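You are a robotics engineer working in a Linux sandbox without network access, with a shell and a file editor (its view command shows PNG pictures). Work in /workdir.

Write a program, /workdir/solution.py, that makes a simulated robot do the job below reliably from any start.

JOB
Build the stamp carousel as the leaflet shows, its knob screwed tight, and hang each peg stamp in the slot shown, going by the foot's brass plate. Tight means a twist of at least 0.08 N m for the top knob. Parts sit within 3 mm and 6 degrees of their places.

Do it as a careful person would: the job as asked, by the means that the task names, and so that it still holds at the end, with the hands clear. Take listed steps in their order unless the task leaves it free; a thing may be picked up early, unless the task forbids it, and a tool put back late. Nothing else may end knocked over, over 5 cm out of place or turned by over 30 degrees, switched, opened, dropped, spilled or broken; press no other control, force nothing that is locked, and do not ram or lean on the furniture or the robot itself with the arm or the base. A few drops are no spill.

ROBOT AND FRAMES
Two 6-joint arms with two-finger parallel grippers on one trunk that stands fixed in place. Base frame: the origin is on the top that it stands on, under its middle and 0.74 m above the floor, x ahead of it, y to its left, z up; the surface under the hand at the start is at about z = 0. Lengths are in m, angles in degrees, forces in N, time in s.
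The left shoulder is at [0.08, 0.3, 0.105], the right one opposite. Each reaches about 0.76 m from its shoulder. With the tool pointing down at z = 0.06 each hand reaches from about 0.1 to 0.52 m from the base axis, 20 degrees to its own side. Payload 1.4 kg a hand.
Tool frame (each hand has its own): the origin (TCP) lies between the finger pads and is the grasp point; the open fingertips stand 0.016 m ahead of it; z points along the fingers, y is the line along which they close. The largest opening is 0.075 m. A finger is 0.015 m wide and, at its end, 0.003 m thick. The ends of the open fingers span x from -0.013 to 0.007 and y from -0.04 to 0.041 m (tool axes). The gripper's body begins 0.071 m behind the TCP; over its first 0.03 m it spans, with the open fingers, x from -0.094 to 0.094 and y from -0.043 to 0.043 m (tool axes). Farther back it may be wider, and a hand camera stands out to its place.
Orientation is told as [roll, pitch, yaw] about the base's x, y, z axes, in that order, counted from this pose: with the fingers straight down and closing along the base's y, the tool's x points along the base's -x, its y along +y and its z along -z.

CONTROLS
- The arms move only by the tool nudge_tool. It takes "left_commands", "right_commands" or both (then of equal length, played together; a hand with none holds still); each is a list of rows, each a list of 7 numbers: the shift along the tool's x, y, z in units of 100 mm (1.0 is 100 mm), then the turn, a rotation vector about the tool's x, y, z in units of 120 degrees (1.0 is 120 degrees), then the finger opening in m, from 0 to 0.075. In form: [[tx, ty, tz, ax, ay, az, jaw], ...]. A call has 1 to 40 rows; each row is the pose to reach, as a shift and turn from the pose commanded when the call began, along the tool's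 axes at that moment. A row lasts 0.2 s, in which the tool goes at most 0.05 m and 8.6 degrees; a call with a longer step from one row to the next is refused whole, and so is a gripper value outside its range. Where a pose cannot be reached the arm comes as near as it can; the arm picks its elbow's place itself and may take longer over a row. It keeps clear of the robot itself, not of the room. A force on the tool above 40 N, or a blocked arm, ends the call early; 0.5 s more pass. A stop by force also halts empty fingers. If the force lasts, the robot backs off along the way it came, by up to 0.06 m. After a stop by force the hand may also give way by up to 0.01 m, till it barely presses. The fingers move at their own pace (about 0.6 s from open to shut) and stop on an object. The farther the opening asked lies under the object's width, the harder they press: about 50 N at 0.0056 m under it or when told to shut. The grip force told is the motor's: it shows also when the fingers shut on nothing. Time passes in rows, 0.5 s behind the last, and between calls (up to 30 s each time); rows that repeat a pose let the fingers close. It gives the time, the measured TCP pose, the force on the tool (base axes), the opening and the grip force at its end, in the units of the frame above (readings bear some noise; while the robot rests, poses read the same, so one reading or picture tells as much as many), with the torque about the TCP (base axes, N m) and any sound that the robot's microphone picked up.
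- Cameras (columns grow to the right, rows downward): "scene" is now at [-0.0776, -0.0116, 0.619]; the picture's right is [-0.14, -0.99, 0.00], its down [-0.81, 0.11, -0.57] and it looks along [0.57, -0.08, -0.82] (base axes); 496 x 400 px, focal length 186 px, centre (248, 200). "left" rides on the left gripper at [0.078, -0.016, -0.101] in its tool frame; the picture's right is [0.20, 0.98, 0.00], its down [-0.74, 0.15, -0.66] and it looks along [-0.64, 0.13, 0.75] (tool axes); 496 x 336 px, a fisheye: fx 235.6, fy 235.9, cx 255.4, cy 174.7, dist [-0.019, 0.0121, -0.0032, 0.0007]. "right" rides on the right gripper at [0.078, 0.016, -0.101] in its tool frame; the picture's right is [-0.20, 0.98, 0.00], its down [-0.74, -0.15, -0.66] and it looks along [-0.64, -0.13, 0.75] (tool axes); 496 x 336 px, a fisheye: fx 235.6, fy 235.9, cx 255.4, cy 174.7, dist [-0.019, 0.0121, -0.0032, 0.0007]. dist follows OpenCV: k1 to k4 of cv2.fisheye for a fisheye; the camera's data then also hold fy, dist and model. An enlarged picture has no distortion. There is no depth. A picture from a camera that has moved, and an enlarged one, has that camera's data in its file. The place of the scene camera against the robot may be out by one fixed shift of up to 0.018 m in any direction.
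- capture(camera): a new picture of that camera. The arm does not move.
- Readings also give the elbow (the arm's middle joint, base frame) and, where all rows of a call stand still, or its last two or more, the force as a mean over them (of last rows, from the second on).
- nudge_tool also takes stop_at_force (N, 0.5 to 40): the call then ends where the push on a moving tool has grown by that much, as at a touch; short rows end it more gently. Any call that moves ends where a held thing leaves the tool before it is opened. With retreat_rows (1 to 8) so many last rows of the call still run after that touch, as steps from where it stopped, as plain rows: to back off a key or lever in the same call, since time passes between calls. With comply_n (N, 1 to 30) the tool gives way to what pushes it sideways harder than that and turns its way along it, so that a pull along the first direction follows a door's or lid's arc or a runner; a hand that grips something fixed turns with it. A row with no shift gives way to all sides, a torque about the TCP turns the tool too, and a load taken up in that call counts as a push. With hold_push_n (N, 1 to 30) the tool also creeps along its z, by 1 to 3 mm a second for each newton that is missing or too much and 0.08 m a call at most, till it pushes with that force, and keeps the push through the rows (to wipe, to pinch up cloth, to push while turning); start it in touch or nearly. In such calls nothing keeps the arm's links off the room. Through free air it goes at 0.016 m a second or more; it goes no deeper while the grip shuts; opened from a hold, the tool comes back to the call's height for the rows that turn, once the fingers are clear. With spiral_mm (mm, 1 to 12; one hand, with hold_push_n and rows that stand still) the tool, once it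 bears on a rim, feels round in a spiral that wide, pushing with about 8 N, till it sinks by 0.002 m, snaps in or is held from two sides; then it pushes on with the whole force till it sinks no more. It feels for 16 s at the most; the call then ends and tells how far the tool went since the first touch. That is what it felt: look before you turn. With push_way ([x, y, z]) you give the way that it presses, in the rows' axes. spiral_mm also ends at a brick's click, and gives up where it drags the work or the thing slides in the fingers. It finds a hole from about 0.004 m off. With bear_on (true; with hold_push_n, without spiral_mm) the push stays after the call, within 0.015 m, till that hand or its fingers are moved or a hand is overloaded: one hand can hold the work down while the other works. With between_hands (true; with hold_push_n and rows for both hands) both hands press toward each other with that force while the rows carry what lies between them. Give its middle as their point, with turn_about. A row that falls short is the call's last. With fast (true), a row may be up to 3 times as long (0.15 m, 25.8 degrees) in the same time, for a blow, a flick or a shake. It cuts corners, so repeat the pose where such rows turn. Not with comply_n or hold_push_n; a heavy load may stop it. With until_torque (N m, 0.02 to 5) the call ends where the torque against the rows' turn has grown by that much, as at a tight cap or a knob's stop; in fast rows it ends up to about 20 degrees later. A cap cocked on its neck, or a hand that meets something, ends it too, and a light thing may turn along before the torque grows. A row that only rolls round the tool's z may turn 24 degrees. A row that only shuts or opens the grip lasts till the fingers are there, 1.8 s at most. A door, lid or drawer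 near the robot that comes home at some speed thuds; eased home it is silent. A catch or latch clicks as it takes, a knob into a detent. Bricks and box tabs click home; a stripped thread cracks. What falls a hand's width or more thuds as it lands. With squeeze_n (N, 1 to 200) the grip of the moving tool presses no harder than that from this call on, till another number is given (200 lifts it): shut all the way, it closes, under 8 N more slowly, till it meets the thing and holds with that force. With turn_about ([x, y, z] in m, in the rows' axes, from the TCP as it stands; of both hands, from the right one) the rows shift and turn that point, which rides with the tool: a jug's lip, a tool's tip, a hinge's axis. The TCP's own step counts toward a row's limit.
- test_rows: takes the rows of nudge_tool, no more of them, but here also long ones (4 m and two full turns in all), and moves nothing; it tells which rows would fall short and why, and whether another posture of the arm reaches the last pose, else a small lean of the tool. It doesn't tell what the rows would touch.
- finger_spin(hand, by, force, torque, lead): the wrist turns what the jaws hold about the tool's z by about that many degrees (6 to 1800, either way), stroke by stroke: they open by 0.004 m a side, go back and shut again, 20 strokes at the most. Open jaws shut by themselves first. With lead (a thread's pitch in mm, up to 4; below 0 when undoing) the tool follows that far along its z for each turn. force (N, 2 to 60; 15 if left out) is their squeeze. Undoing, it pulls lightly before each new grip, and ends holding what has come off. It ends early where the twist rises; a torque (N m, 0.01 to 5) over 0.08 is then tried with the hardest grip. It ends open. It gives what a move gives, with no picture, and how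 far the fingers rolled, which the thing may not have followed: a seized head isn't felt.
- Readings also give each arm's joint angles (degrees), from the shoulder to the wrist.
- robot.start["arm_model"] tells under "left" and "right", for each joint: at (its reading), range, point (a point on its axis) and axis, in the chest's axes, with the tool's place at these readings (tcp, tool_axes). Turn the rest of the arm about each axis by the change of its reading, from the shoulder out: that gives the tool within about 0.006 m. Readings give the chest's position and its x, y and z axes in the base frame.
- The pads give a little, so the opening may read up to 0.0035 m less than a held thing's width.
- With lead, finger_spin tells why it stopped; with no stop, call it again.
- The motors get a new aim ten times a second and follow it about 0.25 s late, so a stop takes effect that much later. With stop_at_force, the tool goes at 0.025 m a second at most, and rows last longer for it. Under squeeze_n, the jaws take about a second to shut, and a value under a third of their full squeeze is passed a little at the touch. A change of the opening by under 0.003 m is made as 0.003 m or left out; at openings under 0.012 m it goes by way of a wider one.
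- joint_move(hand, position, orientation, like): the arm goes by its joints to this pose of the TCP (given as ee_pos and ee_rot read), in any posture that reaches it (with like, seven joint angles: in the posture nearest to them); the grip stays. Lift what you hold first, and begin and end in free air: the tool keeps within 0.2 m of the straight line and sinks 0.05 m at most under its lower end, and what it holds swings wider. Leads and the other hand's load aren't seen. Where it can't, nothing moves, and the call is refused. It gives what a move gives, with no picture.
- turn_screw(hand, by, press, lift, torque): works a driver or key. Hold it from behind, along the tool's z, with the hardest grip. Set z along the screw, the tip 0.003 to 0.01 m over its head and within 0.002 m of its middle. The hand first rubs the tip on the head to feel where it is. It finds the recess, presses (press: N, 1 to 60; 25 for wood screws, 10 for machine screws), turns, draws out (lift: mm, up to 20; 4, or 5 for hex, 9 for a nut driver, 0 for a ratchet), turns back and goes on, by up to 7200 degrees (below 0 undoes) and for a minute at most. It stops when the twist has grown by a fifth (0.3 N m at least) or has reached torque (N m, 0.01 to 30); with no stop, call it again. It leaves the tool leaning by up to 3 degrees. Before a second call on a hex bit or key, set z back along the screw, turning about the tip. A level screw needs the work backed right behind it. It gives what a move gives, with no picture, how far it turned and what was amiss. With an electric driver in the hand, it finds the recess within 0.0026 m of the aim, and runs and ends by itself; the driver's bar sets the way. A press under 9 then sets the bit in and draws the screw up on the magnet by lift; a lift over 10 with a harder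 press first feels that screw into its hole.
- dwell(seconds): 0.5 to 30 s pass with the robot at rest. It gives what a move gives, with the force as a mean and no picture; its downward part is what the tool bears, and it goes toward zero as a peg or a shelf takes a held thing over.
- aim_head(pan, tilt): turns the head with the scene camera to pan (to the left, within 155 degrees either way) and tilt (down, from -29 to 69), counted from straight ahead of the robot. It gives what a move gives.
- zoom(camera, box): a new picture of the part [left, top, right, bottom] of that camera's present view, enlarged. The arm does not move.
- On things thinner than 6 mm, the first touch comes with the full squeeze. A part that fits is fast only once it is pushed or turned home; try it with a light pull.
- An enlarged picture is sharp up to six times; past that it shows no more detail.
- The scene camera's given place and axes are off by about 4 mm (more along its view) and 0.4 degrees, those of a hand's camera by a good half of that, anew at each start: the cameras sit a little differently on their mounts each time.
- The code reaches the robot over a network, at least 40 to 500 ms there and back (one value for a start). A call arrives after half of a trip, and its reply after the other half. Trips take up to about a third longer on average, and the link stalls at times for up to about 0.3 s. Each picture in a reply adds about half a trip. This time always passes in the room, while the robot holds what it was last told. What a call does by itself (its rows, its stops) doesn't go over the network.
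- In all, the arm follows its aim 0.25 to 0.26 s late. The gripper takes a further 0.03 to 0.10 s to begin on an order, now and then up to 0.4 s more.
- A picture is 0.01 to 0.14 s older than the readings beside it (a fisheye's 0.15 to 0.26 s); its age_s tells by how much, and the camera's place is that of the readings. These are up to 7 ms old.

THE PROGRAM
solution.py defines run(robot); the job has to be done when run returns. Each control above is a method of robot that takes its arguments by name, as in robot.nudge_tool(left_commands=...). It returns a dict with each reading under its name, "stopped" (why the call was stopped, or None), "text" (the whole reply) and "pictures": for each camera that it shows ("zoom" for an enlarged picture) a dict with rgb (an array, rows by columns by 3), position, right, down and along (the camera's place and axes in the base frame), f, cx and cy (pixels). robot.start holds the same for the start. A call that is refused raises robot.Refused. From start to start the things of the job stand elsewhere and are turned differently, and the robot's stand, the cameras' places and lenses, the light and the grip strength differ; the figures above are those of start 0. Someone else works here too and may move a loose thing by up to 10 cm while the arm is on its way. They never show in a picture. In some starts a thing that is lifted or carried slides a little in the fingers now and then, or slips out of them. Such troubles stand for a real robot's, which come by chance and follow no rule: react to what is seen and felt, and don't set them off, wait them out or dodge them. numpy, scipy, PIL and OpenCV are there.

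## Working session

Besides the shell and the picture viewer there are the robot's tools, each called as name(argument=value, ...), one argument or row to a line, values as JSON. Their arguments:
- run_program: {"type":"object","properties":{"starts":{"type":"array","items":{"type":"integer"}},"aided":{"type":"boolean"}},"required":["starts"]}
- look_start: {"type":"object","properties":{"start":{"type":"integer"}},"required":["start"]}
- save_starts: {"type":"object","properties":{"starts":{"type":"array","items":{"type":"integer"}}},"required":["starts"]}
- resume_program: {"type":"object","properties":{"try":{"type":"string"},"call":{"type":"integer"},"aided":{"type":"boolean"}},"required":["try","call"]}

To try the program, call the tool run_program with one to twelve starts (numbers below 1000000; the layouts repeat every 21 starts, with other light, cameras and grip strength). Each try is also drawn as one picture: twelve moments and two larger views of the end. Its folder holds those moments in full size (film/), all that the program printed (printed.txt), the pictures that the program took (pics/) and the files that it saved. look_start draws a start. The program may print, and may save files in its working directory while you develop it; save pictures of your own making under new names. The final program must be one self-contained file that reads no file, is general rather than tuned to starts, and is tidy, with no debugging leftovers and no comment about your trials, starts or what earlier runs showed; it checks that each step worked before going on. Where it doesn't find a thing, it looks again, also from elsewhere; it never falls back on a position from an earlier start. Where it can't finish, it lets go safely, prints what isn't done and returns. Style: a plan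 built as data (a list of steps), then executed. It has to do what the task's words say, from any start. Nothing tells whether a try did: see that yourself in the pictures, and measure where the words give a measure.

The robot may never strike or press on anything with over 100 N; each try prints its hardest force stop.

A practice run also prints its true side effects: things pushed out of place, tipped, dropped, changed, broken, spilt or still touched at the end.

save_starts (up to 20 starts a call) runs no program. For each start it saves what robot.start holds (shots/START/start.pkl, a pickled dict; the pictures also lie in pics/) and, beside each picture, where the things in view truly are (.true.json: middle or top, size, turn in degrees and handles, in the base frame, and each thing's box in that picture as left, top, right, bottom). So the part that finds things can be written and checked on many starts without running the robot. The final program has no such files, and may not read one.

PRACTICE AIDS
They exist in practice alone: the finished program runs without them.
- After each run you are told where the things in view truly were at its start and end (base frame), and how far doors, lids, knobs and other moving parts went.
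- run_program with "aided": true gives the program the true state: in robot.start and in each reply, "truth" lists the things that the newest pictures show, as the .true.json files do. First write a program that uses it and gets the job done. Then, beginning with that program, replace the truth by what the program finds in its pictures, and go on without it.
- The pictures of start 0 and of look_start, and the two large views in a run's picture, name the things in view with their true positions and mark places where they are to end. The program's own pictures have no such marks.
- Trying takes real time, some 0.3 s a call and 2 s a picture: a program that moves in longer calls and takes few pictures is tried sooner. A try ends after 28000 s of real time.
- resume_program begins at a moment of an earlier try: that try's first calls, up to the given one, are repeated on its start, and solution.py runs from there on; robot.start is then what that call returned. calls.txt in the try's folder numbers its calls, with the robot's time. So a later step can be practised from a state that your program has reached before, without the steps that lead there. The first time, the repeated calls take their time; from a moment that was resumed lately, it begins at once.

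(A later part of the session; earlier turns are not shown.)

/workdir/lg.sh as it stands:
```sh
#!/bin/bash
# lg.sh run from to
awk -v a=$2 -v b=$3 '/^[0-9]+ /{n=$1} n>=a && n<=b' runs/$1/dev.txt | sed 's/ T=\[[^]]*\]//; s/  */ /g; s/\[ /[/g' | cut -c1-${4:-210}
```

run_program(
  starts=[11,13,17,19,22,23,30,32,33,34,38,40],
)

```text
start 11: the program ran to its end; ended at 1274 s after 599 calls; force stops 0; side effects: none; picture: runs/028_start11/film.png
truly, at the start (base frame, m): carousel foot middle [0.324, 0.019, 0.073], turned -85.0 degrees; brass collar middle [0.486, 0.295, 0.004], turned -159.0 degrees; spindle sleeve middle [0.395, 0.214, 0.018], turned 167.0 degrees; large slotted wheel middle [0.415, -0.18, 0.009], turned -91.0 degrees; spindle sleeve middle [0.445, 0.147, 0.018], turned 175.0 degrees; small slotted wheel middle [0.179, -0.018, 0.009], turned -89.0 degrees; brass collar middle [0.468, 0.217, 0.004], turned 171.0 degrees; large red peg stamp middle [0.185, 0.128, 0.027], turned 177.0 degrees; large orange peg stamp middle [0.264, 0.179, 0.027], turned -173.0 degrees; large yellow peg stamp middle [0.198, 0.245, 0.027], turned -154.0 degrees; large green peg stamp middle [0.343, 0.138, 0.027], turned -176.0 degrees; large teal peg stamp middle [0.268, 0.133, 0.027], turned -170.0 degrees; large blue peg stamp middle [0.317, 0.206, 0.027], turned -171.0 degrees; large purple peg stamp middle [0.135, 0.199, 0.027], turned 163.0 degrees; large pink peg stamp middle [0.39, 0.282, 0.027], turned 176.0 degrees; small white peg stamp middle [0.296, -0.174, 0.024], turned 149.0 degrees
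truly, at the end (base frame, m): carousel foot middle [0.324, 0.019, 0.073], turned -85.0 degrees; brass collar middle [0.486, 0.295, 0.004], turned -159.0 degrees; spindle sleeve middle [0.324, 0.018, 0.092], turned 123.0 degrees; large slotted wheel middle [0.324, 0.018, 0.065], turned -85.0 degrees; small slotted wheel middle [0.179, -0.018, 0.009], turned -89.0 degrees; large red peg stamp middle [0.267, -0.013, 0.053], turned 134.0 degrees; large orange peg stamp middle [0.305, -0.044, 0.053], turned 130.0 degrees; large yellow peg stamp middle [0.355, -0.039, 0.053], turned 145.0 degrees; large green peg stamp middle [0.387, 0.0, 0.053], turned -102.0 degrees; large teal peg stamp middle [0.382, 0.049, 0.053], turned -91.0 degrees; large blue peg stamp middle [0.343, 0.081, 0.053], turned 168.0 degrees; large purple peg stamp middle [0.294, 0.076, 0.053], turned 131.0 degrees; large pink peg stamp middle [0.262, 0.038, 0.053], turned 161.0 degrees; small white peg stamp middle [0.296, -0.174, 0.024], turned 149.0 degrees; small black peg stamp middle [0.179, -0.178, 0.024], turned -164.0 degrees; small grey peg stamp middle [0.171, -0.289, 0.024], turned -158.0 degrees
the large green stamp: blue not found in its place
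the upper sleeve: sleeve2 is not seen on its seat
the upper sleeve: sleeve2 is not seen on its seat
the upper sleeve: sleeve2 is not seen on its seat
the upper sleeve: sleeve2 is not seen on its seat
the upper sleeve: sleeve2 is not seen on its seat
the upper sleeve: sleeve2 is not seen on its seat
the upper sleeve: sleeve2 is not seen on its seat
the upper sleeve: sleeve2 is not seen on its seat
Not done: the upper sleeve, the small wheel, the small white stamp, the small black stamp, the small grey stamp, the small brown stamp, the upper collar, the knob

start 13: the program ran to its end; ended at 1464 s after 719 calls; force stops 0; side effects: none; picture: runs/028_start13/film.png
truly, at the start (base frame, m): carousel foot middle [0.365, 0.01, 0.073], turned -91.0 degrees; brass collar middle [0.408, 0.302, 0.004], turned 145.0 degrees; spindle sleeve middle [0.357, 0.135, 0.018], turned 151.0 degrees; large slotted wheel middle [0.421, -0.191, 0.009], turned -88.0 degrees; spindle sleeve middle [0.477, 0.119, 0.018], turned -168.0 degrees; small slotted wheel middle [0.162, -0.062, 0.009], turned -64.0 degrees; brass collar middle [0.481, 0.2, 0.004], turned 153.0 degrees; large red peg stamp middle [0.151, 0.072, 0.027], turned 149.0 degrees; large orange peg stamp middle [0.41, 0.212, 0.027], turned -157.0 degrees; large yellow peg stamp middle [0.142, 0.234, 0.027], turned 153.0 degrees; large green peg stamp middle [0.267, 0.047, 0.027], turned -177.0 degrees; large teal peg stamp middle [0.271, 0.137, 0.027], turned -145.0 degrees; large blue peg stamp middle [0.207, 0.133, 0.027], turned -167.0 degrees; large purple peg stamp middle [0.273, 0.208, 0.027], turned 151.0 degrees; large pink peg stamp middle [0.317, 0.295, 0.027], turned -167.0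 degrees; small white peg stamp middle [0.18, -0.226, 0.024], turned -165.0 degrees
truly, at the end (base frame, m): carousel foot middle [0.365, 0.01, 0.073], turned -91.0 degrees; brass collar middle [0.366, 0.01, 0.132], turned 96.0 degrees; large slotted wheel middle [0.365, 0.009, 0.065], turned -91.0 degrees; spindle sleeve middle [0.366, 0.01, 0.092], turned 161.0 degrees; small slotted wheel middle [0.365, 0.01, 0.119], turned -1.0 degrees; large red peg stamp middle [0.305, -0.015, 0.053], turned -157.0 degrees; large orange peg stamp middle [0.34, -0.051, 0.053], turned 140.0 degrees; large yellow peg stamp middle [0.39, -0.051, 0.053], turned 124.0 degrees; large green peg stamp middle [0.425, -0.016, 0.053], turned -170.0 degrees; large teal peg stamp middle [0.426, 0.033, 0.053], turned -113.0 degrees; large blue peg stamp middle [0.391, 0.069, 0.053], turned 141.0 degrees; large purple peg stamp middle [0.341, 0.07, 0.053], turned 113.0 degrees; large pink peg stamp middle [0.305, 0.035, 0.053], turned 111.0 degrees; small white peg stamp middle [0.328, 0.01, 0.109], turned -157.0 degrees; small black peg stamp middle [0.364, -0.028, 0.109], turned -129.0 degrees; small grey peg stamp middle [0.402, 0.009, 0.109], turned -58.0 degrees
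the large red stamp: red has slipped out of the fingers
the large red stamp: red has slipped out of the fingers
the large red stamp: red has slipped out of the fingers
the large red stamp: red has slipped out of the fingers
the large pink stamp: pink has slipped out of the fingers
The carousel is built.

start 17: the program ran to its end; ended at 1138 s after 588 calls; force stops 0; side effects: none; picture: runs/028_start17/film.png
truly, at the start (base frame, m): carousel foot middle [0.323, 0.032, 0.073], turned -88.0 degrees; brass collar middle [0.472, 0.147, 0.004], turned -179.0 degrees; spindle sleeve middle [0.378, 0.159, 0.018], turned 167.0 degrees; large slotted wheel middle [0.426, -0.175, 0.009], turned -90.0 degrees; spindle sleeve middle [0.491, 0.07, 0.018], turned -158.0 degrees; small slotted wheel middle [0.229, -0.133, 0.009], turned -74.0 degrees; brass collar middle [0.486, 0.214, 0.004], turned -156.0 degrees; large red peg stamp middle [0.16, 0.064, 0.027], turned 168.0 degrees; large orange peg stamp middle [0.403, 0.243, 0.027], turned 151.0 degrees; large yellow peg stamp middle [0.155, 0.285, 0.027], turned -178.0 degrees; large green peg stamp middle [0.211, 0.057, 0.027], turned -158.0 degrees; large teal peg stamp middle [0.241, 0.149, 0.027], turned 162.0 degrees; large blue peg stamp middle [0.301, 0.132, 0.027], turned 155.0 degrees; large purple peg stamp middle [0.165, 0.123, 0.027], turned 164.0 degrees; large pink peg stamp middle [0.267, 0.201, 0.027], turned 163.0 degrees; small white peg stamp middle [0.287, -0.229, 0.024], turned 174.0 degrees
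truly, at the end (base frame, m): carousel foot middle [0.323, 0.032, 0.073], turned -89.0 degrees; large slotted wheel middle [0.323, 0.032, 0.065], turned -87.0 degrees; small slotted wheel middle [0.323, 0.032, 0.119], turned -88.0 degrees; brass collar middle [0.323, 0.032, 0.132], turned 164.0 degrees; large red peg stamp middle [0.264, 0.004, 0.053], turned 124.0 degrees; large orange peg stamp middle [0.301, -0.029, 0.053], turned 70.0 degrees; large yellow peg stamp middle [0.351, -0.027, 0.053], turned 75.0 degrees; large green peg stamp middle [0.385, 0.01, 0.053], turned -128.0 degrees; large teal peg stamp middle [0.383, 0.06, 0.053], turned -163.0 degrees; large blue peg stamp middle [0.345, 0.094, 0.053], turned 135.0 degrees; large purple peg stamp middle [0.295, 0.091, 0.053], turned 140.0 degrees; large pink peg stamp middle [0.262, 0.055, 0.053], turned 164.0 degrees; small white peg stamp middle [0.286, 0.031, 0.109], turned 170.0 degrees; small black peg stamp middle [0.324, -0.005, 0.109], turned 108.0 degrees; small grey peg stamp middle [0.362, 0.033, 0.109], turned 7.0 degrees; small brown peg stamp middle [0.322, 0.07, 0.109], turned -165.0 degrees
The carousel is built.

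start 19: the program ran to its end; ended at 1227 s after 629 calls; force stops 0; side effects: none; picture: runs/028_start19/film.png
truly, at the start (base frame, m): carousel foot middle [0.345, 0.029, 0.073], turned -99.0 degrees; brass collar middle [0.511, 0.271, 0.004], turned 177.0 degrees; spindle sleeve middle [0.301, 0.21, 0.018], turned 158.0 degrees; large slotted wheel middle [0.417, -0.196, 0.009], turned -88.0 degrees; spindle sleeve middle [0.37, 0.192, 0.018], turned -168.0 degrees; small slotted wheel middle [0.144, -0.059, 0.009], turned -100.0 degrees; brass collar middle [0.409, 0.271, 0.004], turned 165.0 degrees; large red peg stamp middle [0.202, 0.114, 0.027], turned -180.0 degrees; large orange peg stamp middle [0.354, 0.24, 0.027], turned 168.0 degrees; large yellow peg stamp middle [0.139, 0.272, 0.027], turned 160.0 degrees; large green peg stamp middle [0.345, 0.127, 0.027], turned -170.0 degrees; large teal peg stamp middle [0.227, 0.063, 0.027], turned -153.0 degrees; large blue peg stamp middle [0.245, 0.178, 0.027], turned -176.0 degrees; large purple peg stamp middle [0.189, 0.198, 0.027], turned 159.0 degrees; large pink peg stamp middle [0.305, 0.282, 0.027], turned -169.0 degrees; small white peg stamp middle [0.27, -0.137, 0.024], turned 166.0 degrees
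truly, at the end (base frame, m): carousel foot middle [0.345, 0.029, 0.073], turned -99.0 degrees; brass collar middle [0.344, 0.03, 0.132], turned 127.0 degrees; spindle sleeve middle [0.345, 0.03, 0.092], turned 139.0 degrees; large slotted wheel middle [0.345, 0.029, 0.065], turned -99.0 degrees; small slotted wheel middle [0.345, 0.029, 0.119], turned -99.0 degrees; large red peg stamp middle [0.281, 0.014, 0.053], turned 123.0 degrees; large orange peg stamp middle [0.311, -0.027, 0.053], turned 78.0 degrees; large yellow peg stamp middle [0.36, -0.034, 0.053], turned -27.0 degrees; large green peg stamp middle [0.401, -0.004, 0.053], turned -102.0 degrees; large teal peg stamp middle [0.408, 0.045, 0.053], turned -120.0 degrees; large blue peg stamp middle [0.378, 0.085, 0.053], turned 112.0 degrees; large purple peg stamp middle [0.33, 0.093, 0.053], turned 93.0 degrees; large pink peg stamp middle [0.289, 0.063, 0.053], turned -30.0 degrees; small white peg stamp middle [0.308, 0.036, 0.109], turned -142.0 degrees; small black peg stamp middle [0.338, -0.008, 0.109], turned -98.0 degrees; small grey peg stamp middle [0.381, 0.023, 0.109], turned -108.0 degrees
making room: knob not found in its place
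the large pink stamp: pink has slipped out of the fingers
The carousel is built.

start 22: the program ran to its end; ended at 1098 s after 587 calls; force stops 0; side effects: none; picture: runs/028_start22/film.png
truly, at the start (base frame, m): carousel foot middle [0.331, 0.022, 0.073], turned -82.0 degrees; brass collar middle [0.482, 0.215, 0.004], turned -162.0 degrees; spindle sleeve middle [0.403, 0.204, 0.018], turned -167.0 degrees; large slotted wheel middle [0.418, -0.216, 0.009], turned -98.0 degrees; spindle sleeve middle [0.491, 0.016, 0.018], turned 146.0 degrees; small slotted wheel middle [0.14, -0.038, 0.009], turned -107.0 degrees; brass collar middle [0.418, 0.247, 0.004], turned -168.0 degrees; large red peg stamp middle [0.221, 0.101, 0.027], turned -159.0 degrees; large orange peg stamp middle [0.328, 0.24, 0.027], turned -179.0 degrees; large yellow peg stamp middle [0.214, 0.264, 0.027], turned 170.0 degrees; large green peg stamp middle [0.343, 0.141, 0.027], turned -176.0 degrees; large teal peg stamp middle [0.167, 0.071, 0.027], turned 167.0 degrees; large blue peg stamp middle [0.336, 0.189, 0.027], turned 169.0 degrees; large purple peg stamp middle [0.216, 0.208, 0.027], turned 150.0 degrees; large pink peg stamp middle [0.284, 0.158, 0.027], turned 171.0 degrees; small white peg stamp middle [0.281, -0.207, 0.024], turned 171.0 degrees
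truly, at the end (base frame, m): carousel foot middle [0.33, 0.022, 0.073], turned -82.0 degrees; brass collar middle [0.331, 0.022, 0.132], turned 156.0 degrees; large slotted wheel middle [0.33, 0.022, 0.065], turned -81.0 degrees; small slotted wheel middle [0.331, 0.022, 0.119], turned -82.0 degrees; large red peg stamp middle [0.274, -0.012, 0.053], turned 161.0 degrees; large orange peg stamp middle [0.316, -0.042, 0.053], turned 118.0 degrees; large yellow peg stamp middle [0.365, -0.033, 0.053], turned 101.0 degrees; large green peg stamp middle [0.394, 0.006, 0.053], turned -140.0 degrees; large blue peg stamp middle [0.345, 0.086, 0.053], turned 86.0 degrees; large purple peg stamp middle [0.296, 0.078, 0.053], turned 101.0 degrees; large pink peg stamp middle [0.267, 0.038, 0.053], turned -172.0 degrees; small white peg stamp middle [0.293, 0.017, 0.109], turned 159.0 degrees; small black peg stamp middle [0.335, -0.015, 0.109], turned -105.0 degrees; small grey peg stamp middle [0.368, 0.027, 0.109], turned -137.0 degrees; small brown peg stamp middle [0.325, 0.059, 0.109], turned -159.0 degrees; top knob middle [0.33, 0.022, 0.148], turned -105.0 degrees
The carousel is built.

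start 23: the program ran to its end; ended at 1000 s after 597 calls; force stops 0; side effects: none; picture: runs/028_start23/film.png
truly, at the start (base frame, m): carousel foot middle [0.349, 0.012, 0.073], turned -84.0 degrees; brass collar middle [0.488, 0.283, 0.004], turned 179.0 degrees; spindle sleeve middle [0.485, 0.1, 0.018], turned 168.0 degrees; large slotted wheel middle [0.405, -0.22, 0.009], turned -91.0 degrees; spindle sleeve middle [0.441, 0.042, 0.018], turned -170.0 degrees; small slotted wheel middle [0.144, -0.004, 0.009], turned -114.0 degrees; brass collar middle [0.407, 0.212, 0.004], turned 171.0 degrees; large red peg stamp middle [0.223, 0.12, 0.027], turned -170.0 degrees; large orange peg stamp middle [0.378, 0.269, 0.027], turned 166.0 degrees; large yellow peg stamp middle [0.261, 0.288, 0.027], turned 149.0 degrees; large green peg stamp middle [0.329, 0.134, 0.027], turned -163.0 degrees; large teal peg stamp middle [0.278, 0.166, 0.027], turned -177.0 degrees; large blue peg stamp middle [0.319, 0.225, 0.027], turned 157.0 degrees; large purple peg stamp middle [0.159, 0.129, 0.027], turned -149.0 degrees; large pink peg stamp middle [0.319, 0.304, 0.027], turned 176.0 degrees; small white peg stamp middle [0.271, -0.231, 0.024], turned 159.0 degrees
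truly, at the end (base frame, m): carousel foot middle [0.349, 0.012, 0.073], turned -84.0 degrees; brass collar middle [0.349, 0.011, 0.132], turned 137.0 degrees; spindle sleeve middle [0.349, 0.011, 0.092], turned 134.0 degrees; large slotted wheel middle [0.349, 0.011, 0.065], turned -84.0 degrees; small slotted wheel middle [0.349, 0.012, 0.119], turned -84.0 degrees; large red peg stamp middle [0.291, -0.019, 0.053], turned 149.0 degrees; large orange peg stamp middle [0.331, -0.051, 0.053], turned 78.0 degrees; large yellow peg stamp middle [0.381, -0.046, 0.053], turned -31.0 degrees; large green peg stamp middle [0.412, -0.007, 0.053], turned -140.0 degrees; large blue peg stamp middle [0.368, 0.074, 0.053], turned 72.0 degrees; large purple peg stamp middle [0.319, 0.069, 0.053], turned -171.0 degrees; large pink peg stamp middle [0.287, 0.031, 0.053], turned 160.0 degrees; small white peg stamp middle [0.312, 0.007, 0.109], turned 154.0 degrees; small black peg stamp middle [0.352, -0.026, 0.109], turned 20.0 degrees; small grey peg stamp middle [0.386, 0.016, 0.109], turned -75.0 degrees; small brown peg stamp middle [0.346, 0.049, 0.109], turned 157.0 degrees
the large yellow stamp: yellow not found in its place
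The carousel is built.

start 30: the program ran to its end; ended at 1048 s after 603 calls; force stops 0; side effects: none; picture: runs/028_start30/film.png
truly, at the start (base frame, m): carousel foot middle [0.356, 0.018, 0.073], turned -83.0 degrees; brass collar middle [0.43, 0.275, 0.004], turned 162.0 degrees; spindle sleeve middle [0.487, 0.062, 0.018], turned -152.0 degrees; large slotted wheel middle [0.41, -0.208, 0.009], turned -87.0 degrees; spindle sleeve middle [0.424, 0.167, 0.018], turned -180.0 degrees; small slotted wheel middle [0.162, -0.046, 0.009], turned -95.0 degrees; brass collar middle [0.48, 0.174, 0.004], turned -178.0 degrees; large red peg stamp middle [0.212, 0.082, 0.027], turned -160.0 degrees; large orange peg stamp middle [0.372, 0.237, 0.027], turned 169.0 degrees; large yellow peg stamp middle [0.183, 0.301, 0.027], turned 166.0 degrees; large green peg stamp middle [0.373, 0.123, 0.027], turned -170.0 degrees; large teal peg stamp middle [0.26, 0.082, 0.027], turned -174.0 degrees; large blue peg stamp middle [0.233, 0.145, 0.027], turned -168.0 degrees; large purple peg stamp middle [0.29, 0.138, 0.027], turned 172.0 degrees; large pink peg stamp middle [0.263, 0.194, 0.027], turned 172.0 degrees; small white peg stamp middle [0.272, -0.158, 0.024], turned -165.0 degrees
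truly, at the end (base frame, m): carousel foot middle [0.356, 0.019, 0.073], turned -84.0 degrees; brass collar middle [0.356, 0.019, 0.132], turned 120.0 degrees; large slotted wheel middle [0.356, 0.019, 0.065], turned -82.0 degrees; spindle sleeve middle [0.357, 0.019, 0.092], turned 156.0 degrees; small slotted wheel middle [0.356, 0.019, 0.119], turned -84.0 degrees; large red peg stamp middle [0.3, -0.014, 0.053], turned 160.0 degrees; large orange peg stamp middle [0.34, -0.044, 0.053], turned 92.0 degrees; large yellow peg stamp middle [0.389, -0.038, 0.053], turned 85.0 degrees; large green peg stamp middle [0.419, 0.002, 0.053], turned -85.0 degrees; large blue peg stamp middle [0.373, 0.082, 0.053], turned 137.0 degrees; large purple peg stamp middle [0.323, 0.075, 0.053], turned 142.0 degrees; large pink peg stamp middle [0.293, 0.037, 0.053], turned -172.0 degrees; small white peg stamp middle [0.319, 0.014, 0.109], turned 172.0 degrees; small black peg stamp middle [0.359, -0.018, 0.109], turned -89.0 degrees; small grey peg stamp middle [0.393, 0.023, 0.109], turned -119.0 degrees; small brown peg stamp middle [0.351, 0.056, 0.109], turned 150.0 degrees
The carousel is built.

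start 32: the program ran to its end; ended at 1007 s after 573 calls; force stops 0; side effects: none; picture: runs/028_start32/film.png
truly, at the start (base frame, m): carousel foot middle [0.324, 0.019, 0.073], turned -85.0 degrees; brass collar middle [0.486, 0.295, 0.004], turned -159.0 degrees; spindle sleeve middle [0.395, 0.214, 0.018], turned 167.0 degrees; large slotted wheel middle [0.415, -0.18, 0.009], turned -91.0 degrees; spindle sleeve middle [0.445, 0.147, 0.018], turned 175.0 degrees; small slotted wheel middle [0.179, -0.018, 0.009], turned -89.0 degrees; brass collar middle [0.468, 0.217, 0.004], turned 171.0 degrees; large red peg stamp middle [0.185, 0.128, 0.027], turned 177.0 degrees; large orange peg stamp middle [0.264, 0.179, 0.027], turned -173.0 degrees; large yellow peg stamp middle [0.198, 0.245, 0.027], turned -154.0 degrees; large green peg stamp middle [0.343, 0.138, 0.027], turned -176.0 degrees; large teal peg stamp middle [0.268, 0.133, 0.027], turned -170.0 degrees; large blue peg stamp middle [0.317, 0.206, 0.027], turned -171.0 degrees; large purple peg stamp middle [0.135, 0.199, 0.027], turned 163.0 degrees; large pink peg stamp middle [0.39, 0.282, 0.027], turned 176.0 degrees; small white peg stamp middle [0.296, -0.174, 0.024], turned 149.0 degrees
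truly, at the end (base frame, m): carousel foot middle [0.324, 0.018, 0.073], turned -85.0 degrees; brass collar middle [0.324, 0.018, 0.132], turned 110.0 degrees; large slotted wheel middle [0.324, 0.018, 0.065], turned -84.0 degrees; small slotted wheel middle [0.324, 0.018, 0.119], turned -85.0 degrees; large red peg stamp middle [0.267, -0.012, 0.053], turned 134.0 degrees; large orange peg stamp middle [0.306, -0.045, 0.053], turned 131.0 degrees; large yellow peg stamp middle [0.355, -0.04, 0.053], turned 144.0 degrees; large green peg stamp middle [0.387, 0.0, 0.053], turned -153.0 degrees; large teal peg stamp middle [0.381, 0.05, 0.053], turned -92.0 degrees; large blue peg stamp middle [0.343, 0.081, 0.053], turned 103.0 degrees; large purple peg stamp middle [0.292, 0.075, 0.053], turned 132.0 degrees; large pink peg stamp middle [0.262, 0.037, 0.053], turned 159.0 degrees; small white peg stamp middle [0.286, 0.014, 0.109], turned 124.0 degrees; small black peg stamp middle [0.327, -0.019, 0.109], turned -88.0 degrees; small grey peg stamp middle [0.361, 0.021, 0.109], turned 48.0 degrees; small brown peg stamp middle [0.32, 0.055, 0.109], turned -63.0 degrees
making room: knob not found in its place
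The carousel is built.

start 33: the program ran to its end; ended at 1233 s after 550 calls; force stops 0; side effects: none; picture: runs/028_start33/film.png
truly, at the start (base frame, m): carousel foot middle [0.31, 0.017, 0.073], turned -104.0 degrees; brass collar middle [0.466, 0.282, 0.004], turned 157.0 degrees; spindle sleeve middle [0.43, 0.189, 0.018], turned 156.0 degrees; large slotted wheel middle [0.424, -0.181, 0.009], turned -87.0 degrees; spindle sleeve middle [0.42, 0.088, 0.018], turned 177.0 degrees; small slotted wheel middle [0.214, -0.132, 0.009], turned -98.0 degrees; brass collar middle [0.383, 0.238, 0.004], turned 177.0 degrees; large red peg stamp middle [0.184, 0.113, 0.027], turned 159.0 degrees; large orange peg stamp middle [0.274, 0.181, 0.027], turned 164.0 degrees; large yellow peg stamp middle [0.158, 0.264, 0.027], turned -145.0 degrees; large green peg stamp middle [0.338, 0.126, 0.027], turned -168.0 degrees; large teal peg stamp middle [0.173, 0.047, 0.027], turned 176.0 degrees; large blue peg stamp middle [0.352, 0.189, 0.027], turned 177.0 degrees; large purple peg stamp middle [0.212, 0.192, 0.027], turned 169.0 degrees; large pink peg stamp middle [0.297, 0.294, 0.027], turned -162.0 degrees; small white peg stamp middle [0.267, -0.233, 0.024], turned -173.0 degrees
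truly, at the end (base frame, m): carousel foot middle [0.31, 0.017, 0.073], turned -104.0 degrees; brass collar middle [0.466, 0.282, 0.004], turned 157.0 degrees; large slotted wheel middle [0.31, 0.018, 0.065], turned -13.0 degrees; small slotted wheel middle [0.31, 0.017, 0.119], turned -104.0 degrees; brass collar middle [0.311, 0.017, 0.016], turned 162.0 degrees; large red peg stamp middle [0.246, 0.006, 0.053], turned -132.0 degrees; large orange peg stamp middle [0.272, -0.036, 0.053], turned 89.0 degrees; large yellow peg stamp middle [0.321, -0.047, 0.053], turned 34.0 degrees; large green peg stamp middle [0.364, -0.02, 0.052], turned -113.0 degrees; large teal peg stamp middle [0.375, 0.028, 0.052], turned -144.0 degrees; large blue peg stamp middle [0.348, 0.071, 0.053], turned 92.0 degrees; large purple peg stamp middle [0.299, 0.082, 0.053], turned 99.0 degrees; large pink peg stamp middle [0.257, 0.055, 0.053], turned 162.0 degrees; small white peg stamp middle [0.336, -0.082, 0.009], turned -73.0 degrees; small black peg stamp middle [0.3, -0.019, 0.11], turned -96.0 degrees; small grey peg stamp middle [0.346, 0.007, 0.109], turned -170.0 degrees
the small white stamp: white has slipped out of the fingers
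the small white stamp: a part is not found
the small white stamp: white is not under the hand
the small white stamp: a part is not found
the small white stamp: a part is not found
the small white stamp: there is no way to set white aside
the small white stamp: there is no way to set white aside
the small white stamp: there is no way to set white aside
the small white stamp: there is no way to set white aside
the small white stamp: there is no way to set white aside
the small white stamp: there is no way to set white aside
the small white stamp: there is no way to set white aside
the small white stamp: there is no way to set white aside
the small white stamp: there is no way to set white aside
the small white stamp: there is no way to set white aside
the small white stamp: there is no way to set white aside
Not done: the small white stamp, the upper collar, the knob

start 34: the program ran to its end; ended at 969 s after 592 calls; force stops 0; side effects: none; picture: runs/028_start34/film.png
truly, at the start (base frame, m): carousel foot middle [0.365, 0.01, 0.073], turned -91.0 degrees; brass collar middle [0.408, 0.302, 0.004], turned 145.0 degrees; spindle sleeve middle [0.357, 0.135, 0.018], turned 151.0 degrees; large slotted wheel middle [0.421, -0.191, 0.009], turned -88.0 degrees; spindle sleeve middle [0.477, 0.119, 0.018], turned -168.0 degrees; small slotted wheel middle [0.162, -0.062, 0.009], turned -64.0 degrees; brass collar middle [0.481, 0.2, 0.004], turned 153.0 degrees; large red peg stamp middle [0.151, 0.072, 0.027], turned 149.0 degrees; large orange peg stamp middle [0.41, 0.212, 0.027], turned -157.0 degrees; large yellow peg stamp middle [0.142, 0.234, 0.027], turned 153.0 degrees; large green peg stamp middle [0.267, 0.047, 0.027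], turned -177.0 degrees; large teal peg stamp middle [0.271, 0.137, 0.027], turned -145.0 degrees; large blue peg stamp middle [0.207, 0.133, 0.027], turned -167.0 degrees; large purple peg stamp middle [0.273, 0.208, 0.027], turned 151.0 degrees; large pink peg stamp middle [0.317, 0.295, 0.027], turned -167.0 degrees; small white peg stamp middle [0.18, -0.226, 0.024], turned -165.0 degrees
truly, at the end (base frame, m): carousel foot middle [0.365, 0.01, 0.073], turned -91.0 degrees; brass collar middle [0.366, 0.009, 0.132], turned 94.0 degrees; large slotted wheel middle [0.366, 0.01, 0.065], turned -91.0 degrees; spindle sleeve middle [0.366, 0.01, 0.092], turned 151.0 degrees; small slotted wheel middle [0.366, 0.009, 0.119], turned -91.0 degrees; large red peg stamp middle [0.305, -0.015, 0.053], turned 91.0 degrees; large orange peg stamp middle [0.34, -0.05, 0.053], turned 140.0 degrees; large yellow peg stamp middle [0.39, -0.051, 0.053], turned 124.0 degrees; large green peg stamp middle [0.426, -0.015, 0.053], turned -169.0 degrees; large teal peg stamp middle [0.426, 0.034, 0.053], turned -113.0 degrees; large blue peg stamp middle [0.391, 0.07, 0.053], turned 140.0 degrees; large purple peg stamp middle [0.341, 0.07, 0.053], turned 113.0 degrees; large pink peg stamp middle [0.306, 0.036, 0.053], turned 171.0 degrees; small white peg stamp middle [0.328, 0.009, 0.109], turned -156.0 degrees; small black peg stamp middle [0.364, -0.028, 0.109], turned -129.0 degrees; small grey peg stamp middle [0.403, 0.008, 0.109], turned -59.0 degrees
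The carousel is built.

start 38: the program ran to its end; ended at 1068 s after 627 calls; force stops 0; side effects: none; picture: runs/028_start38/film.png
truly, at the start (base frame, m): carousel foot middle [0.323, 0.032, 0.073], turned -88.0 degrees; brass collar middle [0.472, 0.147, 0.004], turned -179.0 degrees; spindle sleeve middle [0.378, 0.159, 0.018], turned 167.0 degrees; large slotted wheel middle [0.426, -0.175, 0.009], turned -90.0 degrees; spindle sleeve middle [0.491, 0.07, 0.018], turned -158.0 degrees; small slotted wheel middle [0.229, -0.133, 0.009], turned -74.0 degrees; brass collar middle [0.486, 0.214, 0.004], turned -156.0 degrees; large red peg stamp middle [0.16, 0.064, 0.027], turned 168.0 degrees; large orange peg stamp middle [0.403, 0.243, 0.027], turned 151.0 degrees; large yellow peg stamp middle [0.155, 0.285, 0.027], turned -178.0 degrees; large green peg stamp middle [0.211, 0.057, 0.027], turned -158.0 degrees; large teal peg stamp middle [0.241, 0.149, 0.027], turned 162.0 degrees; large blue peg stamp middle [0.301, 0.132, 0.027], turned 155.0 degrees; large purple peg stamp middle [0.165, 0.123, 0.027], turned 164.0 degrees; large pink peg stamp middle [0.267, 0.201, 0.027], turned 163.0 degrees; small white peg stamp middle [0.287, -0.229, 0.024], turned 174.0 degrees
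truly, at the end (base frame, m): carousel foot middle [0.324, 0.032, 0.073], turned -89.0 degrees; large slotted wheel middle [0.324, 0.032, 0.065], turned 2.0 degrees; spindle sleeve middle [0.324, 0.032, 0.092], turned -166.0 degrees; small slotted wheel middle [0.324, 0.032, 0.119], turned -88.0 degrees; brass collar middle [0.324, 0.032, 0.132], turned 158.0 degrees; large red peg stamp middle [0.265, 0.004, 0.053], turned 122.0 degrees; large orange peg stamp middle [0.301, -0.029, 0.053], turned 67.0 degrees; large yellow peg stamp middle [0.351, -0.028, 0.053], turned 76.0 degrees; large green peg stamp middle [0.385, 0.01, 0.053], turned -128.0 degrees; large teal peg stamp middle [0.383, 0.059, 0.053], turned -163.0 degrees; large blue peg stamp middle [0.347, 0.093, 0.053], turned 134.0 degrees; large purple peg stamp middle [0.296, 0.091, 0.053], turned 139.0 degrees; large pink peg stamp middle [0.263, 0.055, 0.053], turned 164.0 degrees; small white peg stamp middle [0.286, 0.03, 0.109], turned 166.0 degrees; small black peg stamp middle [0.324, -0.005, 0.109], turned 107.0 degrees; small grey peg stamp middle [0.361, 0.033, 0.109], turned 8.0 degrees
the lower sleeve: sleeve1 has slipped out of the fingers
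The carousel is built.

start 40: the program ran to its end; ended at 1256 s after 608 calls; force stops 0; side effects: none; picture: runs/028_start40/film.png
truly, at the start (base frame, m): carousel foot middle [0.345, 0.029, 0.073], turned -99.0 degrees; brass collar middle [0.511, 0.271, 0.004], turned 177.0 degrees; spindle sleeve middle [0.301, 0.21, 0.018], turned 158.0 degrees; large slotted wheel middle [0.417, -0.196, 0.009], turned -88.0 degrees; spindle sleeve middle [0.37, 0.192, 0.018], turned -168.0 degrees; small slotted wheel middle [0.144, -0.059, 0.009], turned -100.0 degrees; brass collar middle [0.409, 0.271, 0.004], turned 165.0 degrees; large red peg stamp middle [0.202, 0.114, 0.027], turned -180.0 degrees; large orange peg stamp middle [0.354, 0.24, 0.027], turned 168.0 degrees; large yellow peg stamp middle [0.139, 0.272, 0.027], turned 160.0 degrees; large green peg stamp middle [0.345, 0.127, 0.027], turned -170.0 degrees; large teal peg stamp middle [0.227, 0.063, 0.027], turned -153.0 degrees; large blue peg stamp middle [0.245, 0.178, 0.027], turned -176.0 degrees; large purple peg stamp middle [0.189, 0.198, 0.027], turned 159.0 degrees; large pink peg stamp middle [0.305, 0.282, 0.027], turned -169.0 degrees; small white peg stamp middle [0.27, -0.137, 0.024], turned 166.0 degrees
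truly, at the end (base frame, m): carousel foot middle [0.345, 0.029, 0.073], turned -99.0 degrees; brass collar middle [0.344, 0.029, 0.132], turned 127.0 degrees; spindle sleeve middle [0.345, 0.029, 0.092], turned 138.0 degrees; large slotted wheel middle [0.345, 0.029, 0.065], turned -99.0 degrees; small slotted wheel middle [0.345, 0.029, 0.119], turned -99.0 degrees; large red peg stamp middle [0.282, 0.014, 0.053], turned 122.0 degrees; large orange peg stamp middle [0.311, -0.026, 0.053], turned 76.0 degrees; large yellow peg stamp middle [0.361, -0.034, 0.053], turned -16.0 degrees; large green peg stamp middle [0.4, -0.005, 0.053], turned -101.0 degrees; large teal peg stamp middle [0.408, 0.044, 0.053], turned -119.0 degrees; large blue peg stamp middle [0.379, 0.085, 0.053], turned 103.0 degrees; large purple peg stamp middle [0.33, 0.093, 0.053], turned 93.0 degrees; large pink peg stamp middle [0.29, 0.064, 0.053], turned 159.0 degrees; small white peg stamp middle [0.308, 0.036, 0.109], turned -143.0 degrees; small black peg stamp middle [0.338, -0.007, 0.109], turned -99.0 degrees; small grey peg stamp middle [0.381, 0.024, 0.109], turned -107.0 degrees
The carousel is built.
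```

```bash
cd /workdir; grep -n "sleeve2" runs/028_start11/dev.txt | cut -c1-230 | head -30
```

```text
3:find scene foot:0.88 lwheel:0.99 swheel:0.96 red:1.00 orange:1.00 yellow:1.00 green:1.00 teal:1.00 blue:0.97 purple:1.00 pink:1.00 brown:1.00 black:1.00 white:0.95 grey:1.00 collar1:1.00 collar2:1.00 sleeve1:1.00 sleeve2:1.00 kn
340:===== sleeve2 left tilt 28 spin 350 cost 0.7/0.0 at [396.4 223.2   0. ] out [0. 0. 0.]
349:325 see left full n=202 low= dtool=[-0.9 -0.6 -0.1  0.3  0.1 -0.2] held sleeve2 0.99/23 off=[ 0.3 -0.1  0.4  0.  -1.1 -0. ] onfoot=[  2.5  -0.5 160.1] lean=[ 0.3 -0.3]
350:326 see left zoom n=313 low= dtool=[ 0.  -0.2  0.   0.   0.  -0. ] held sleeve2 0.98/64 off=[ 0.3 -0.1  0.1  0.  -2.2  0.1] onfoot=[  2.6  -0.5 160.3] lean=[ 1.1 -1.1]
352:328 see left zoom n=321 low= dtool=[ 0.1 -0.   0.2  0.  -0.   0. ] held sleeve2 0.99/87 off=[ 0.2 -0.   0.5  0.  -1.8  0. ] onfoot=[ -0.2  -0.3 151.7] lean=[-0.   0.3]
354:330 see left zoom n=339 low= dtool=[ 0.2  0.3 -0.2  0.1 -0.   0. ] held sleeve2 0.98/86 off=[ 0.1 -0.1  0.5  0.1 -1.8 -0. ] onfoot=[ -0.6  -1.4 137.9] lean=[-0.3  0.3]
364:find scene sleeve2:0.57
367:find left sleeve2:0.50
370:find left sleeve2:0.39
373:find left sleeve2:0.00
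376:find left sleeve2:0.48
379:find left sleeve2:0.41
383:find right sleeve2:0.47
386:find right sleeve2:0.55
389:find right sleeve2:0.00
392:find right sleeve2:0.34
395:find right sleeve2:0.53
397:PRINT the upper sleeve: sleeve2 is not seen on its seat
404:find scene sleeve2:0.56
407:find left sleeve2:0.53
410:find left sleeve2:0.51
413:find left sleeve2:0.00
416:find left sleeve2:0.43
419:find left sleeve2:0.27
423:find right sleeve2:0.44
426:find right sleeve2:0.37
429:find right sleeve2:0.00
432:find right sleeve2:0.19
435:find right sleeve2:0.29
437:PRINT the upper sleeve: sleeve2 is not seen on its seat
```

```bash
cd /workdir && n=$(grep -n "===== white" runs/028_start33/dev.txt | head -1 | cut -d: -f1); tail -n +$n runs/028_start33/dev.txt | sed 's/ T=\[[^]]*\]//; s/  */ /g; s/\[ /[/g' | grep -v ' move ' | cut -c1-190 | head -75
```

```text
===== white right tilt 30 spin 10 cost 5.1/0.0 at [271.4 -230.5 0. ] out [0. 0. 0.]
333 see right full n=180 low= dtool=[0.1 0.6 0.1 0.2 -0.1 0.1]
335 see right zoom n=112 low= dtool=[-0.2 -0. -0.2 0. 0.1 -0. ]
PRINT the small white stamp: white has slipped out of the fingers
350 see scene zoom n=403 low=foot:0.53/13
find scene white:0.42
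352 see left full n=94 low= dtool=[-0. -0.4 0.7 -0.1 -0.1 0.1]
find left white:0.55
354 see left full n=114 low= dtool=[0.2 0. 1.2 -0.1 0. 0.1]
find left white:0.35
356 see left full n=49 low= dtool=[-0.2 -0.8 0.4 -0.2 -0. 0. ]
find left white:0.48
358 see left full n=166 low=foot:0.48/8 dtool=[-0.7 -0.7 0.1 0.1 0. -0.1]
find left white:0.36
360 see left full n=116 low= dtool=[0.3 0.1 0.2 0.1 -0.2 0.1]
find left white:0.23
363 see right full n=91 low= dtool=[0.1 0.6 0.7 0.2 -0.1 0.1]
find right white:0.61
365 see right full n=103 low=foot:0.65/11 dtool=[0.5 0.5 0.7 0.2 -0.1 -0.1]
find right white:0.61
367 see right full n=61 low= dtool=[-0.3 0.5 0.3 0. -0. 0. ]
find right white:0.60
369 see right full n=171 low=foot:0.50/8 dtool=[-0.9 0.2 -0.9 -0.3 0.1 0.1]
find right white:0.48
371 see right full n=104 low= dtool=[-0.1 -0.6 -0.1 -0.2 -0.1 -0.1]
find right white:0.65
PRINT the small white stamp: a part is not found
378 see scene zoom n=408 low=foot:0.52/15
find scene white:0.43
380 see left full n=92 low= dtool=[-0.1 -0.5 0.7 -0.2 -0. -0. ]
find left white:0.53
382 see left full n=110 low= dtool=[0.1 -0.1 1.1 -0.1 -0. 0.1]
find left white:0.31
384 see left full n=48 low= dtool=[-0.1 -0.6 0.4 -0.1 -0. 0. ]
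find left white:0.48
386 see left full n=165 low=foot:0.43/7 dtool=[-0.8 -0.4 0. 0.1 0. -0.2]
find left white:0.39
388 see left full n=120 low= dtool=[0.2 -0.1 0.1 0.1 -0.1 0.1]
find left white:0.21
391 see right full n=90 low=foot:0.64/9 dtool=[-0.1 0.3 0.4 0.2 -0.1 0. ]
find right white:0.77@[317. -86. 10.6][1. 0.3 -0.1]
394 see right full n=179 low= dtool=[0.1 -0.5 0.3 -0.1 -0. -0.1]
find right white:0.14
PRINT the small white stamp: white is not under the hand
402 see scene zoom n=406 low=foot:0.55/14
find scene white:0.36
404 see left full n=96 low= dtool=[-0.2 -0.4 0.8 -0.2 -0.1 -0. ]
find left white:0.50
406 see left full n=118 low= dtool=[0. -0.1 1.1 -0.1 0. 0.1]
find left white:0.30
408 see left full n=54 low= dtool=[-0.3 -0.7 0.3 -0.1 0. 0. ]
find left white:0.48
410 see left full n=166 low=foot:0.45/6 dtool=[-0.6 -0.4 0.2 0.1 -0. -0.1]
find left white:0.41
412 see left full n=119 low= dtool=[0.4 0.1 -0.1 0.1 -0.1 0.1]
find left white:0.23
415 see right full n=90 low=foot:0.64/10 dtool=[-0. 0.2 0.5 0.2 -0.1 -0. ]
find right white:0.56
417 see right full n=104 low= dtool=[0.6 0.3 0.5 0.1 -0. -0.1]
find right white:0.61
419 see right full n=61 low= dtool=[-0.1 0.4 0.5 0.1 -0.1 -0. ]
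find right white:0.57
421 see right full n=169 low=foot:0.51/7 dtool=[-0.8 0.3 -0.9 -0.2 0.1 0.1]
find right white:0.36
423 see right full n=103 low= dtool=[0.2 -0.7 -0.3 -0.2 -0.1 -0.1]
find right white:0.58
PRINT the small white stamp: a part is not found
430 see scene zoom n=402 low=foot:0.53/13
find scene white:0.44
432 see left full n=92 low= dtool=[-0.3 -0.3 0.7 -0.1 -0. -0. ]
find left white:0.49
434 see left full n=113 low= dtool=[-0.1 -0.1 0.9 -0.1 0. 0.1]
find left white:0.33
436 see left full n=53 low= dtool=[-0.1 -0.8 0.4 -0.1 0. -0. ]
find left white:0.59
```

```bash
cd /workdir && ./lg.sh 028_start11 330 345 230 | head -20; grep -n "see .* zoom" runs/028_start11/dev.txt | awk -F: '$1>354' | cut -c1-120 | head -8; ./lg.sh 028_start33 336 350 200 | head -12; grep "^find.*@" runs/028_start33/dev.txt; grep -A12 "^find.*@" runs/028_start33/dev.txt | tail -12 | cut -c1-150
```

```text
330 see left zoom n=339 low= dtool=[0.2 0.3 -0.2 0.1 -0. 0. ] held sleeve2 0.98/86 off=[0.1 -0.1 0.5 0.1 -1.8 -0. ] onfoot=[-0.6 -1.4 137.9] lean=[-0.3 0.3]
331 move left 3 t=556.7 at=[323.7 30. 179.7] miss=[-0.2 -0.6 -0.4 0.1 -0.1 -0.2] w=19.8 F=[1.4, -1.3, 0.1] 
332 move left 6 t=558.6 at=[323.5 29.9 163.3] miss=[0.1 -0.5 1. 0.1 -0. -0.2] w=19.8 F=[0.9, -0.9, 1.3] 
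333 move left 9 t=561.1 at=[323.1 29.1 116.2] miss=[0.5 0.4 -0.8 0. -0.1 0.3] w=19.8 F=[0.0, 0.3, 0.1] 
334 move left 3 t=562.6 at=[323.4 28.9 116.2] miss=[-0. 0.4 -0.5 0. -0. 0.1] w=29.8 F=[-0.4, 0.4, 0.3] 
335 move left 10 t=565.3 at=[323.6 28.4 176. ] miss=[-0.1 0.5 -0. 0.2 0.1 0.2] w=29.8 F=[-0.3, 1.1, -1.8] 
336 see left full n=205 low= dtool=[0.2 0.4 0.2 0.2 -0. 0. ]
337 see left zoom n=333 low= dtool=[-0. 0. -0. -0. -0. -0.]
338 move left 16 t=570.6 at=[222.5 358.8 249.5] miss=[-2.6 1.2 0.3 -0.5 0.3 0.3] w=29.8 F=[-0.5, -0.4, 0.4] 
344 see scene zoom n=639 low=
find scene sleeve2:0.57
345 move left 10 t=578.4 at=[240.9 219.9 190.7] miss=[-0.9 0.1 -0.7 0.3 0. -0.4] w=75.0 F=[-0.4, -0.2, 0.7] 
361:337 see left zoom n=333 low= dtool=[-0.  0. -0. -0. -0. -0.]
363:344 see scene zoom n=639 low=
401:370 see left zoom n=343 low= dtool=[ 0.  -0.1  0.   0.  -0.  -0. ]
403:377 see scene zoom n=646 low=
441:403 see left zoom n=316 low= dtool=[ 0.  -0.1 -0.   0.  -0.  -0. ]
443:410 see scene zoom n=643 low=
481:436 see left zoom n=329 low= dtool=[ 0.  -0.1 -0.   0.  -0.  -0. ]
483:443 see scene zoom n=643 low=
336 move right 4 t=635.6 at=[264.2 -231. 48.7] miss=[1. -0.6 -1.4 -0.1 -0.1 -0.1] w=32.8 F=[1.2, 0.2, 0.3] 
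337 move right 3 t=637.0 at=[264.3 -231.3 47.8] miss=[1. -0.3 -0.5 -0. -0.1 -0.2] w=32.8 F=[-0.8, 0.0, 0.2] 
338 move right 3 t=639.3 at=[265.5 -231.2 47.7] miss=[-0.7 -0.2 -0.2 -0. -0.1 0. ] w=15.6 F=[-0.1, 0.1, 0.0] 
339 move right 6 t=641.4 at=[265.4 -231.2 86.6] miss=[0.1 -0.1 1.2 -0. -0. 0. ] w=15.6 F=[-0.4, 0.0, -0.4] 
341 move right 15 t=644.6 at=[274.4 -39.2 180.7] miss=[-33.7 76.4 -5.8 0.4 -2.3 -0.3] w=0.0 F=[-1.2, -0.3, 0.4] stopped in row 11 (right hand): the held thing left the tool; the commanded pose is now 
PRINT the small white stamp: white has slipped out of the fingers
342 move right 3 t=648.2 at=[274.4 -39.1 180.7] miss=[0.2 -0.1 0. 0. -0. -0.1] w=10.0 F=[0.3, -0.5, -0.4] 
343 move right 8 t=650.7 at=[273.6 -38.6 219.9] miss=[0.9 -0.5 0.8 -0.2 -0. -0.1] w=10.0 F=[0.2, -0.8, -1.2] 
344 move right 15 t=654.6 at=[222.8 -361.1 252.3] miss=[-2.8 1.1 -2.3 0.4 0.3 0.2] w=10.0 F=[0.2, -0.2, 0.6] 
350 see scene zoom n=403 low=foot:0.53/13
find scene white:0.42
find right white:0.77@[317.  -86.   10.6][ 1.   0.3 -0.1]
find right white:0.76@[316.7 -85.7  10.6][ 1.   0.3 -0.1]
find right white:0.73@[316.9 -85.2  10.6][ 1.   0.3 -0.1]
PRINT the small white stamp: there is no way to set white aside
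PRINT the small white stamp: there is no way to set white aside
PRINT the small white stamp: there is no way to set white aside
PRINT the small white stamp: there is no way to set white aside
PRINT the small white stamp: there is no way to set white aside
PRINT the small white stamp: there is no way to set white aside
PRINT the small white stamp: there is no way to set white aside
PRINT the small white stamp: there is no way to set white aside
FAILED the small white stamp calls 3 real 9 cpu 5
CHECKPOINT 548 the small white stamp
549 move right 17 t=1231.0 at=[ 219.5 -359.2  251.9] miss=[ 0.2 -0.5 -2.1 -0.  -0.  -0.3] w=75.0 F=[-0.6, 0.9, -1.3] T=[0.04, -0.01, 0.01]  
END clearing the hands calls 1 real 2 cpu 0
```

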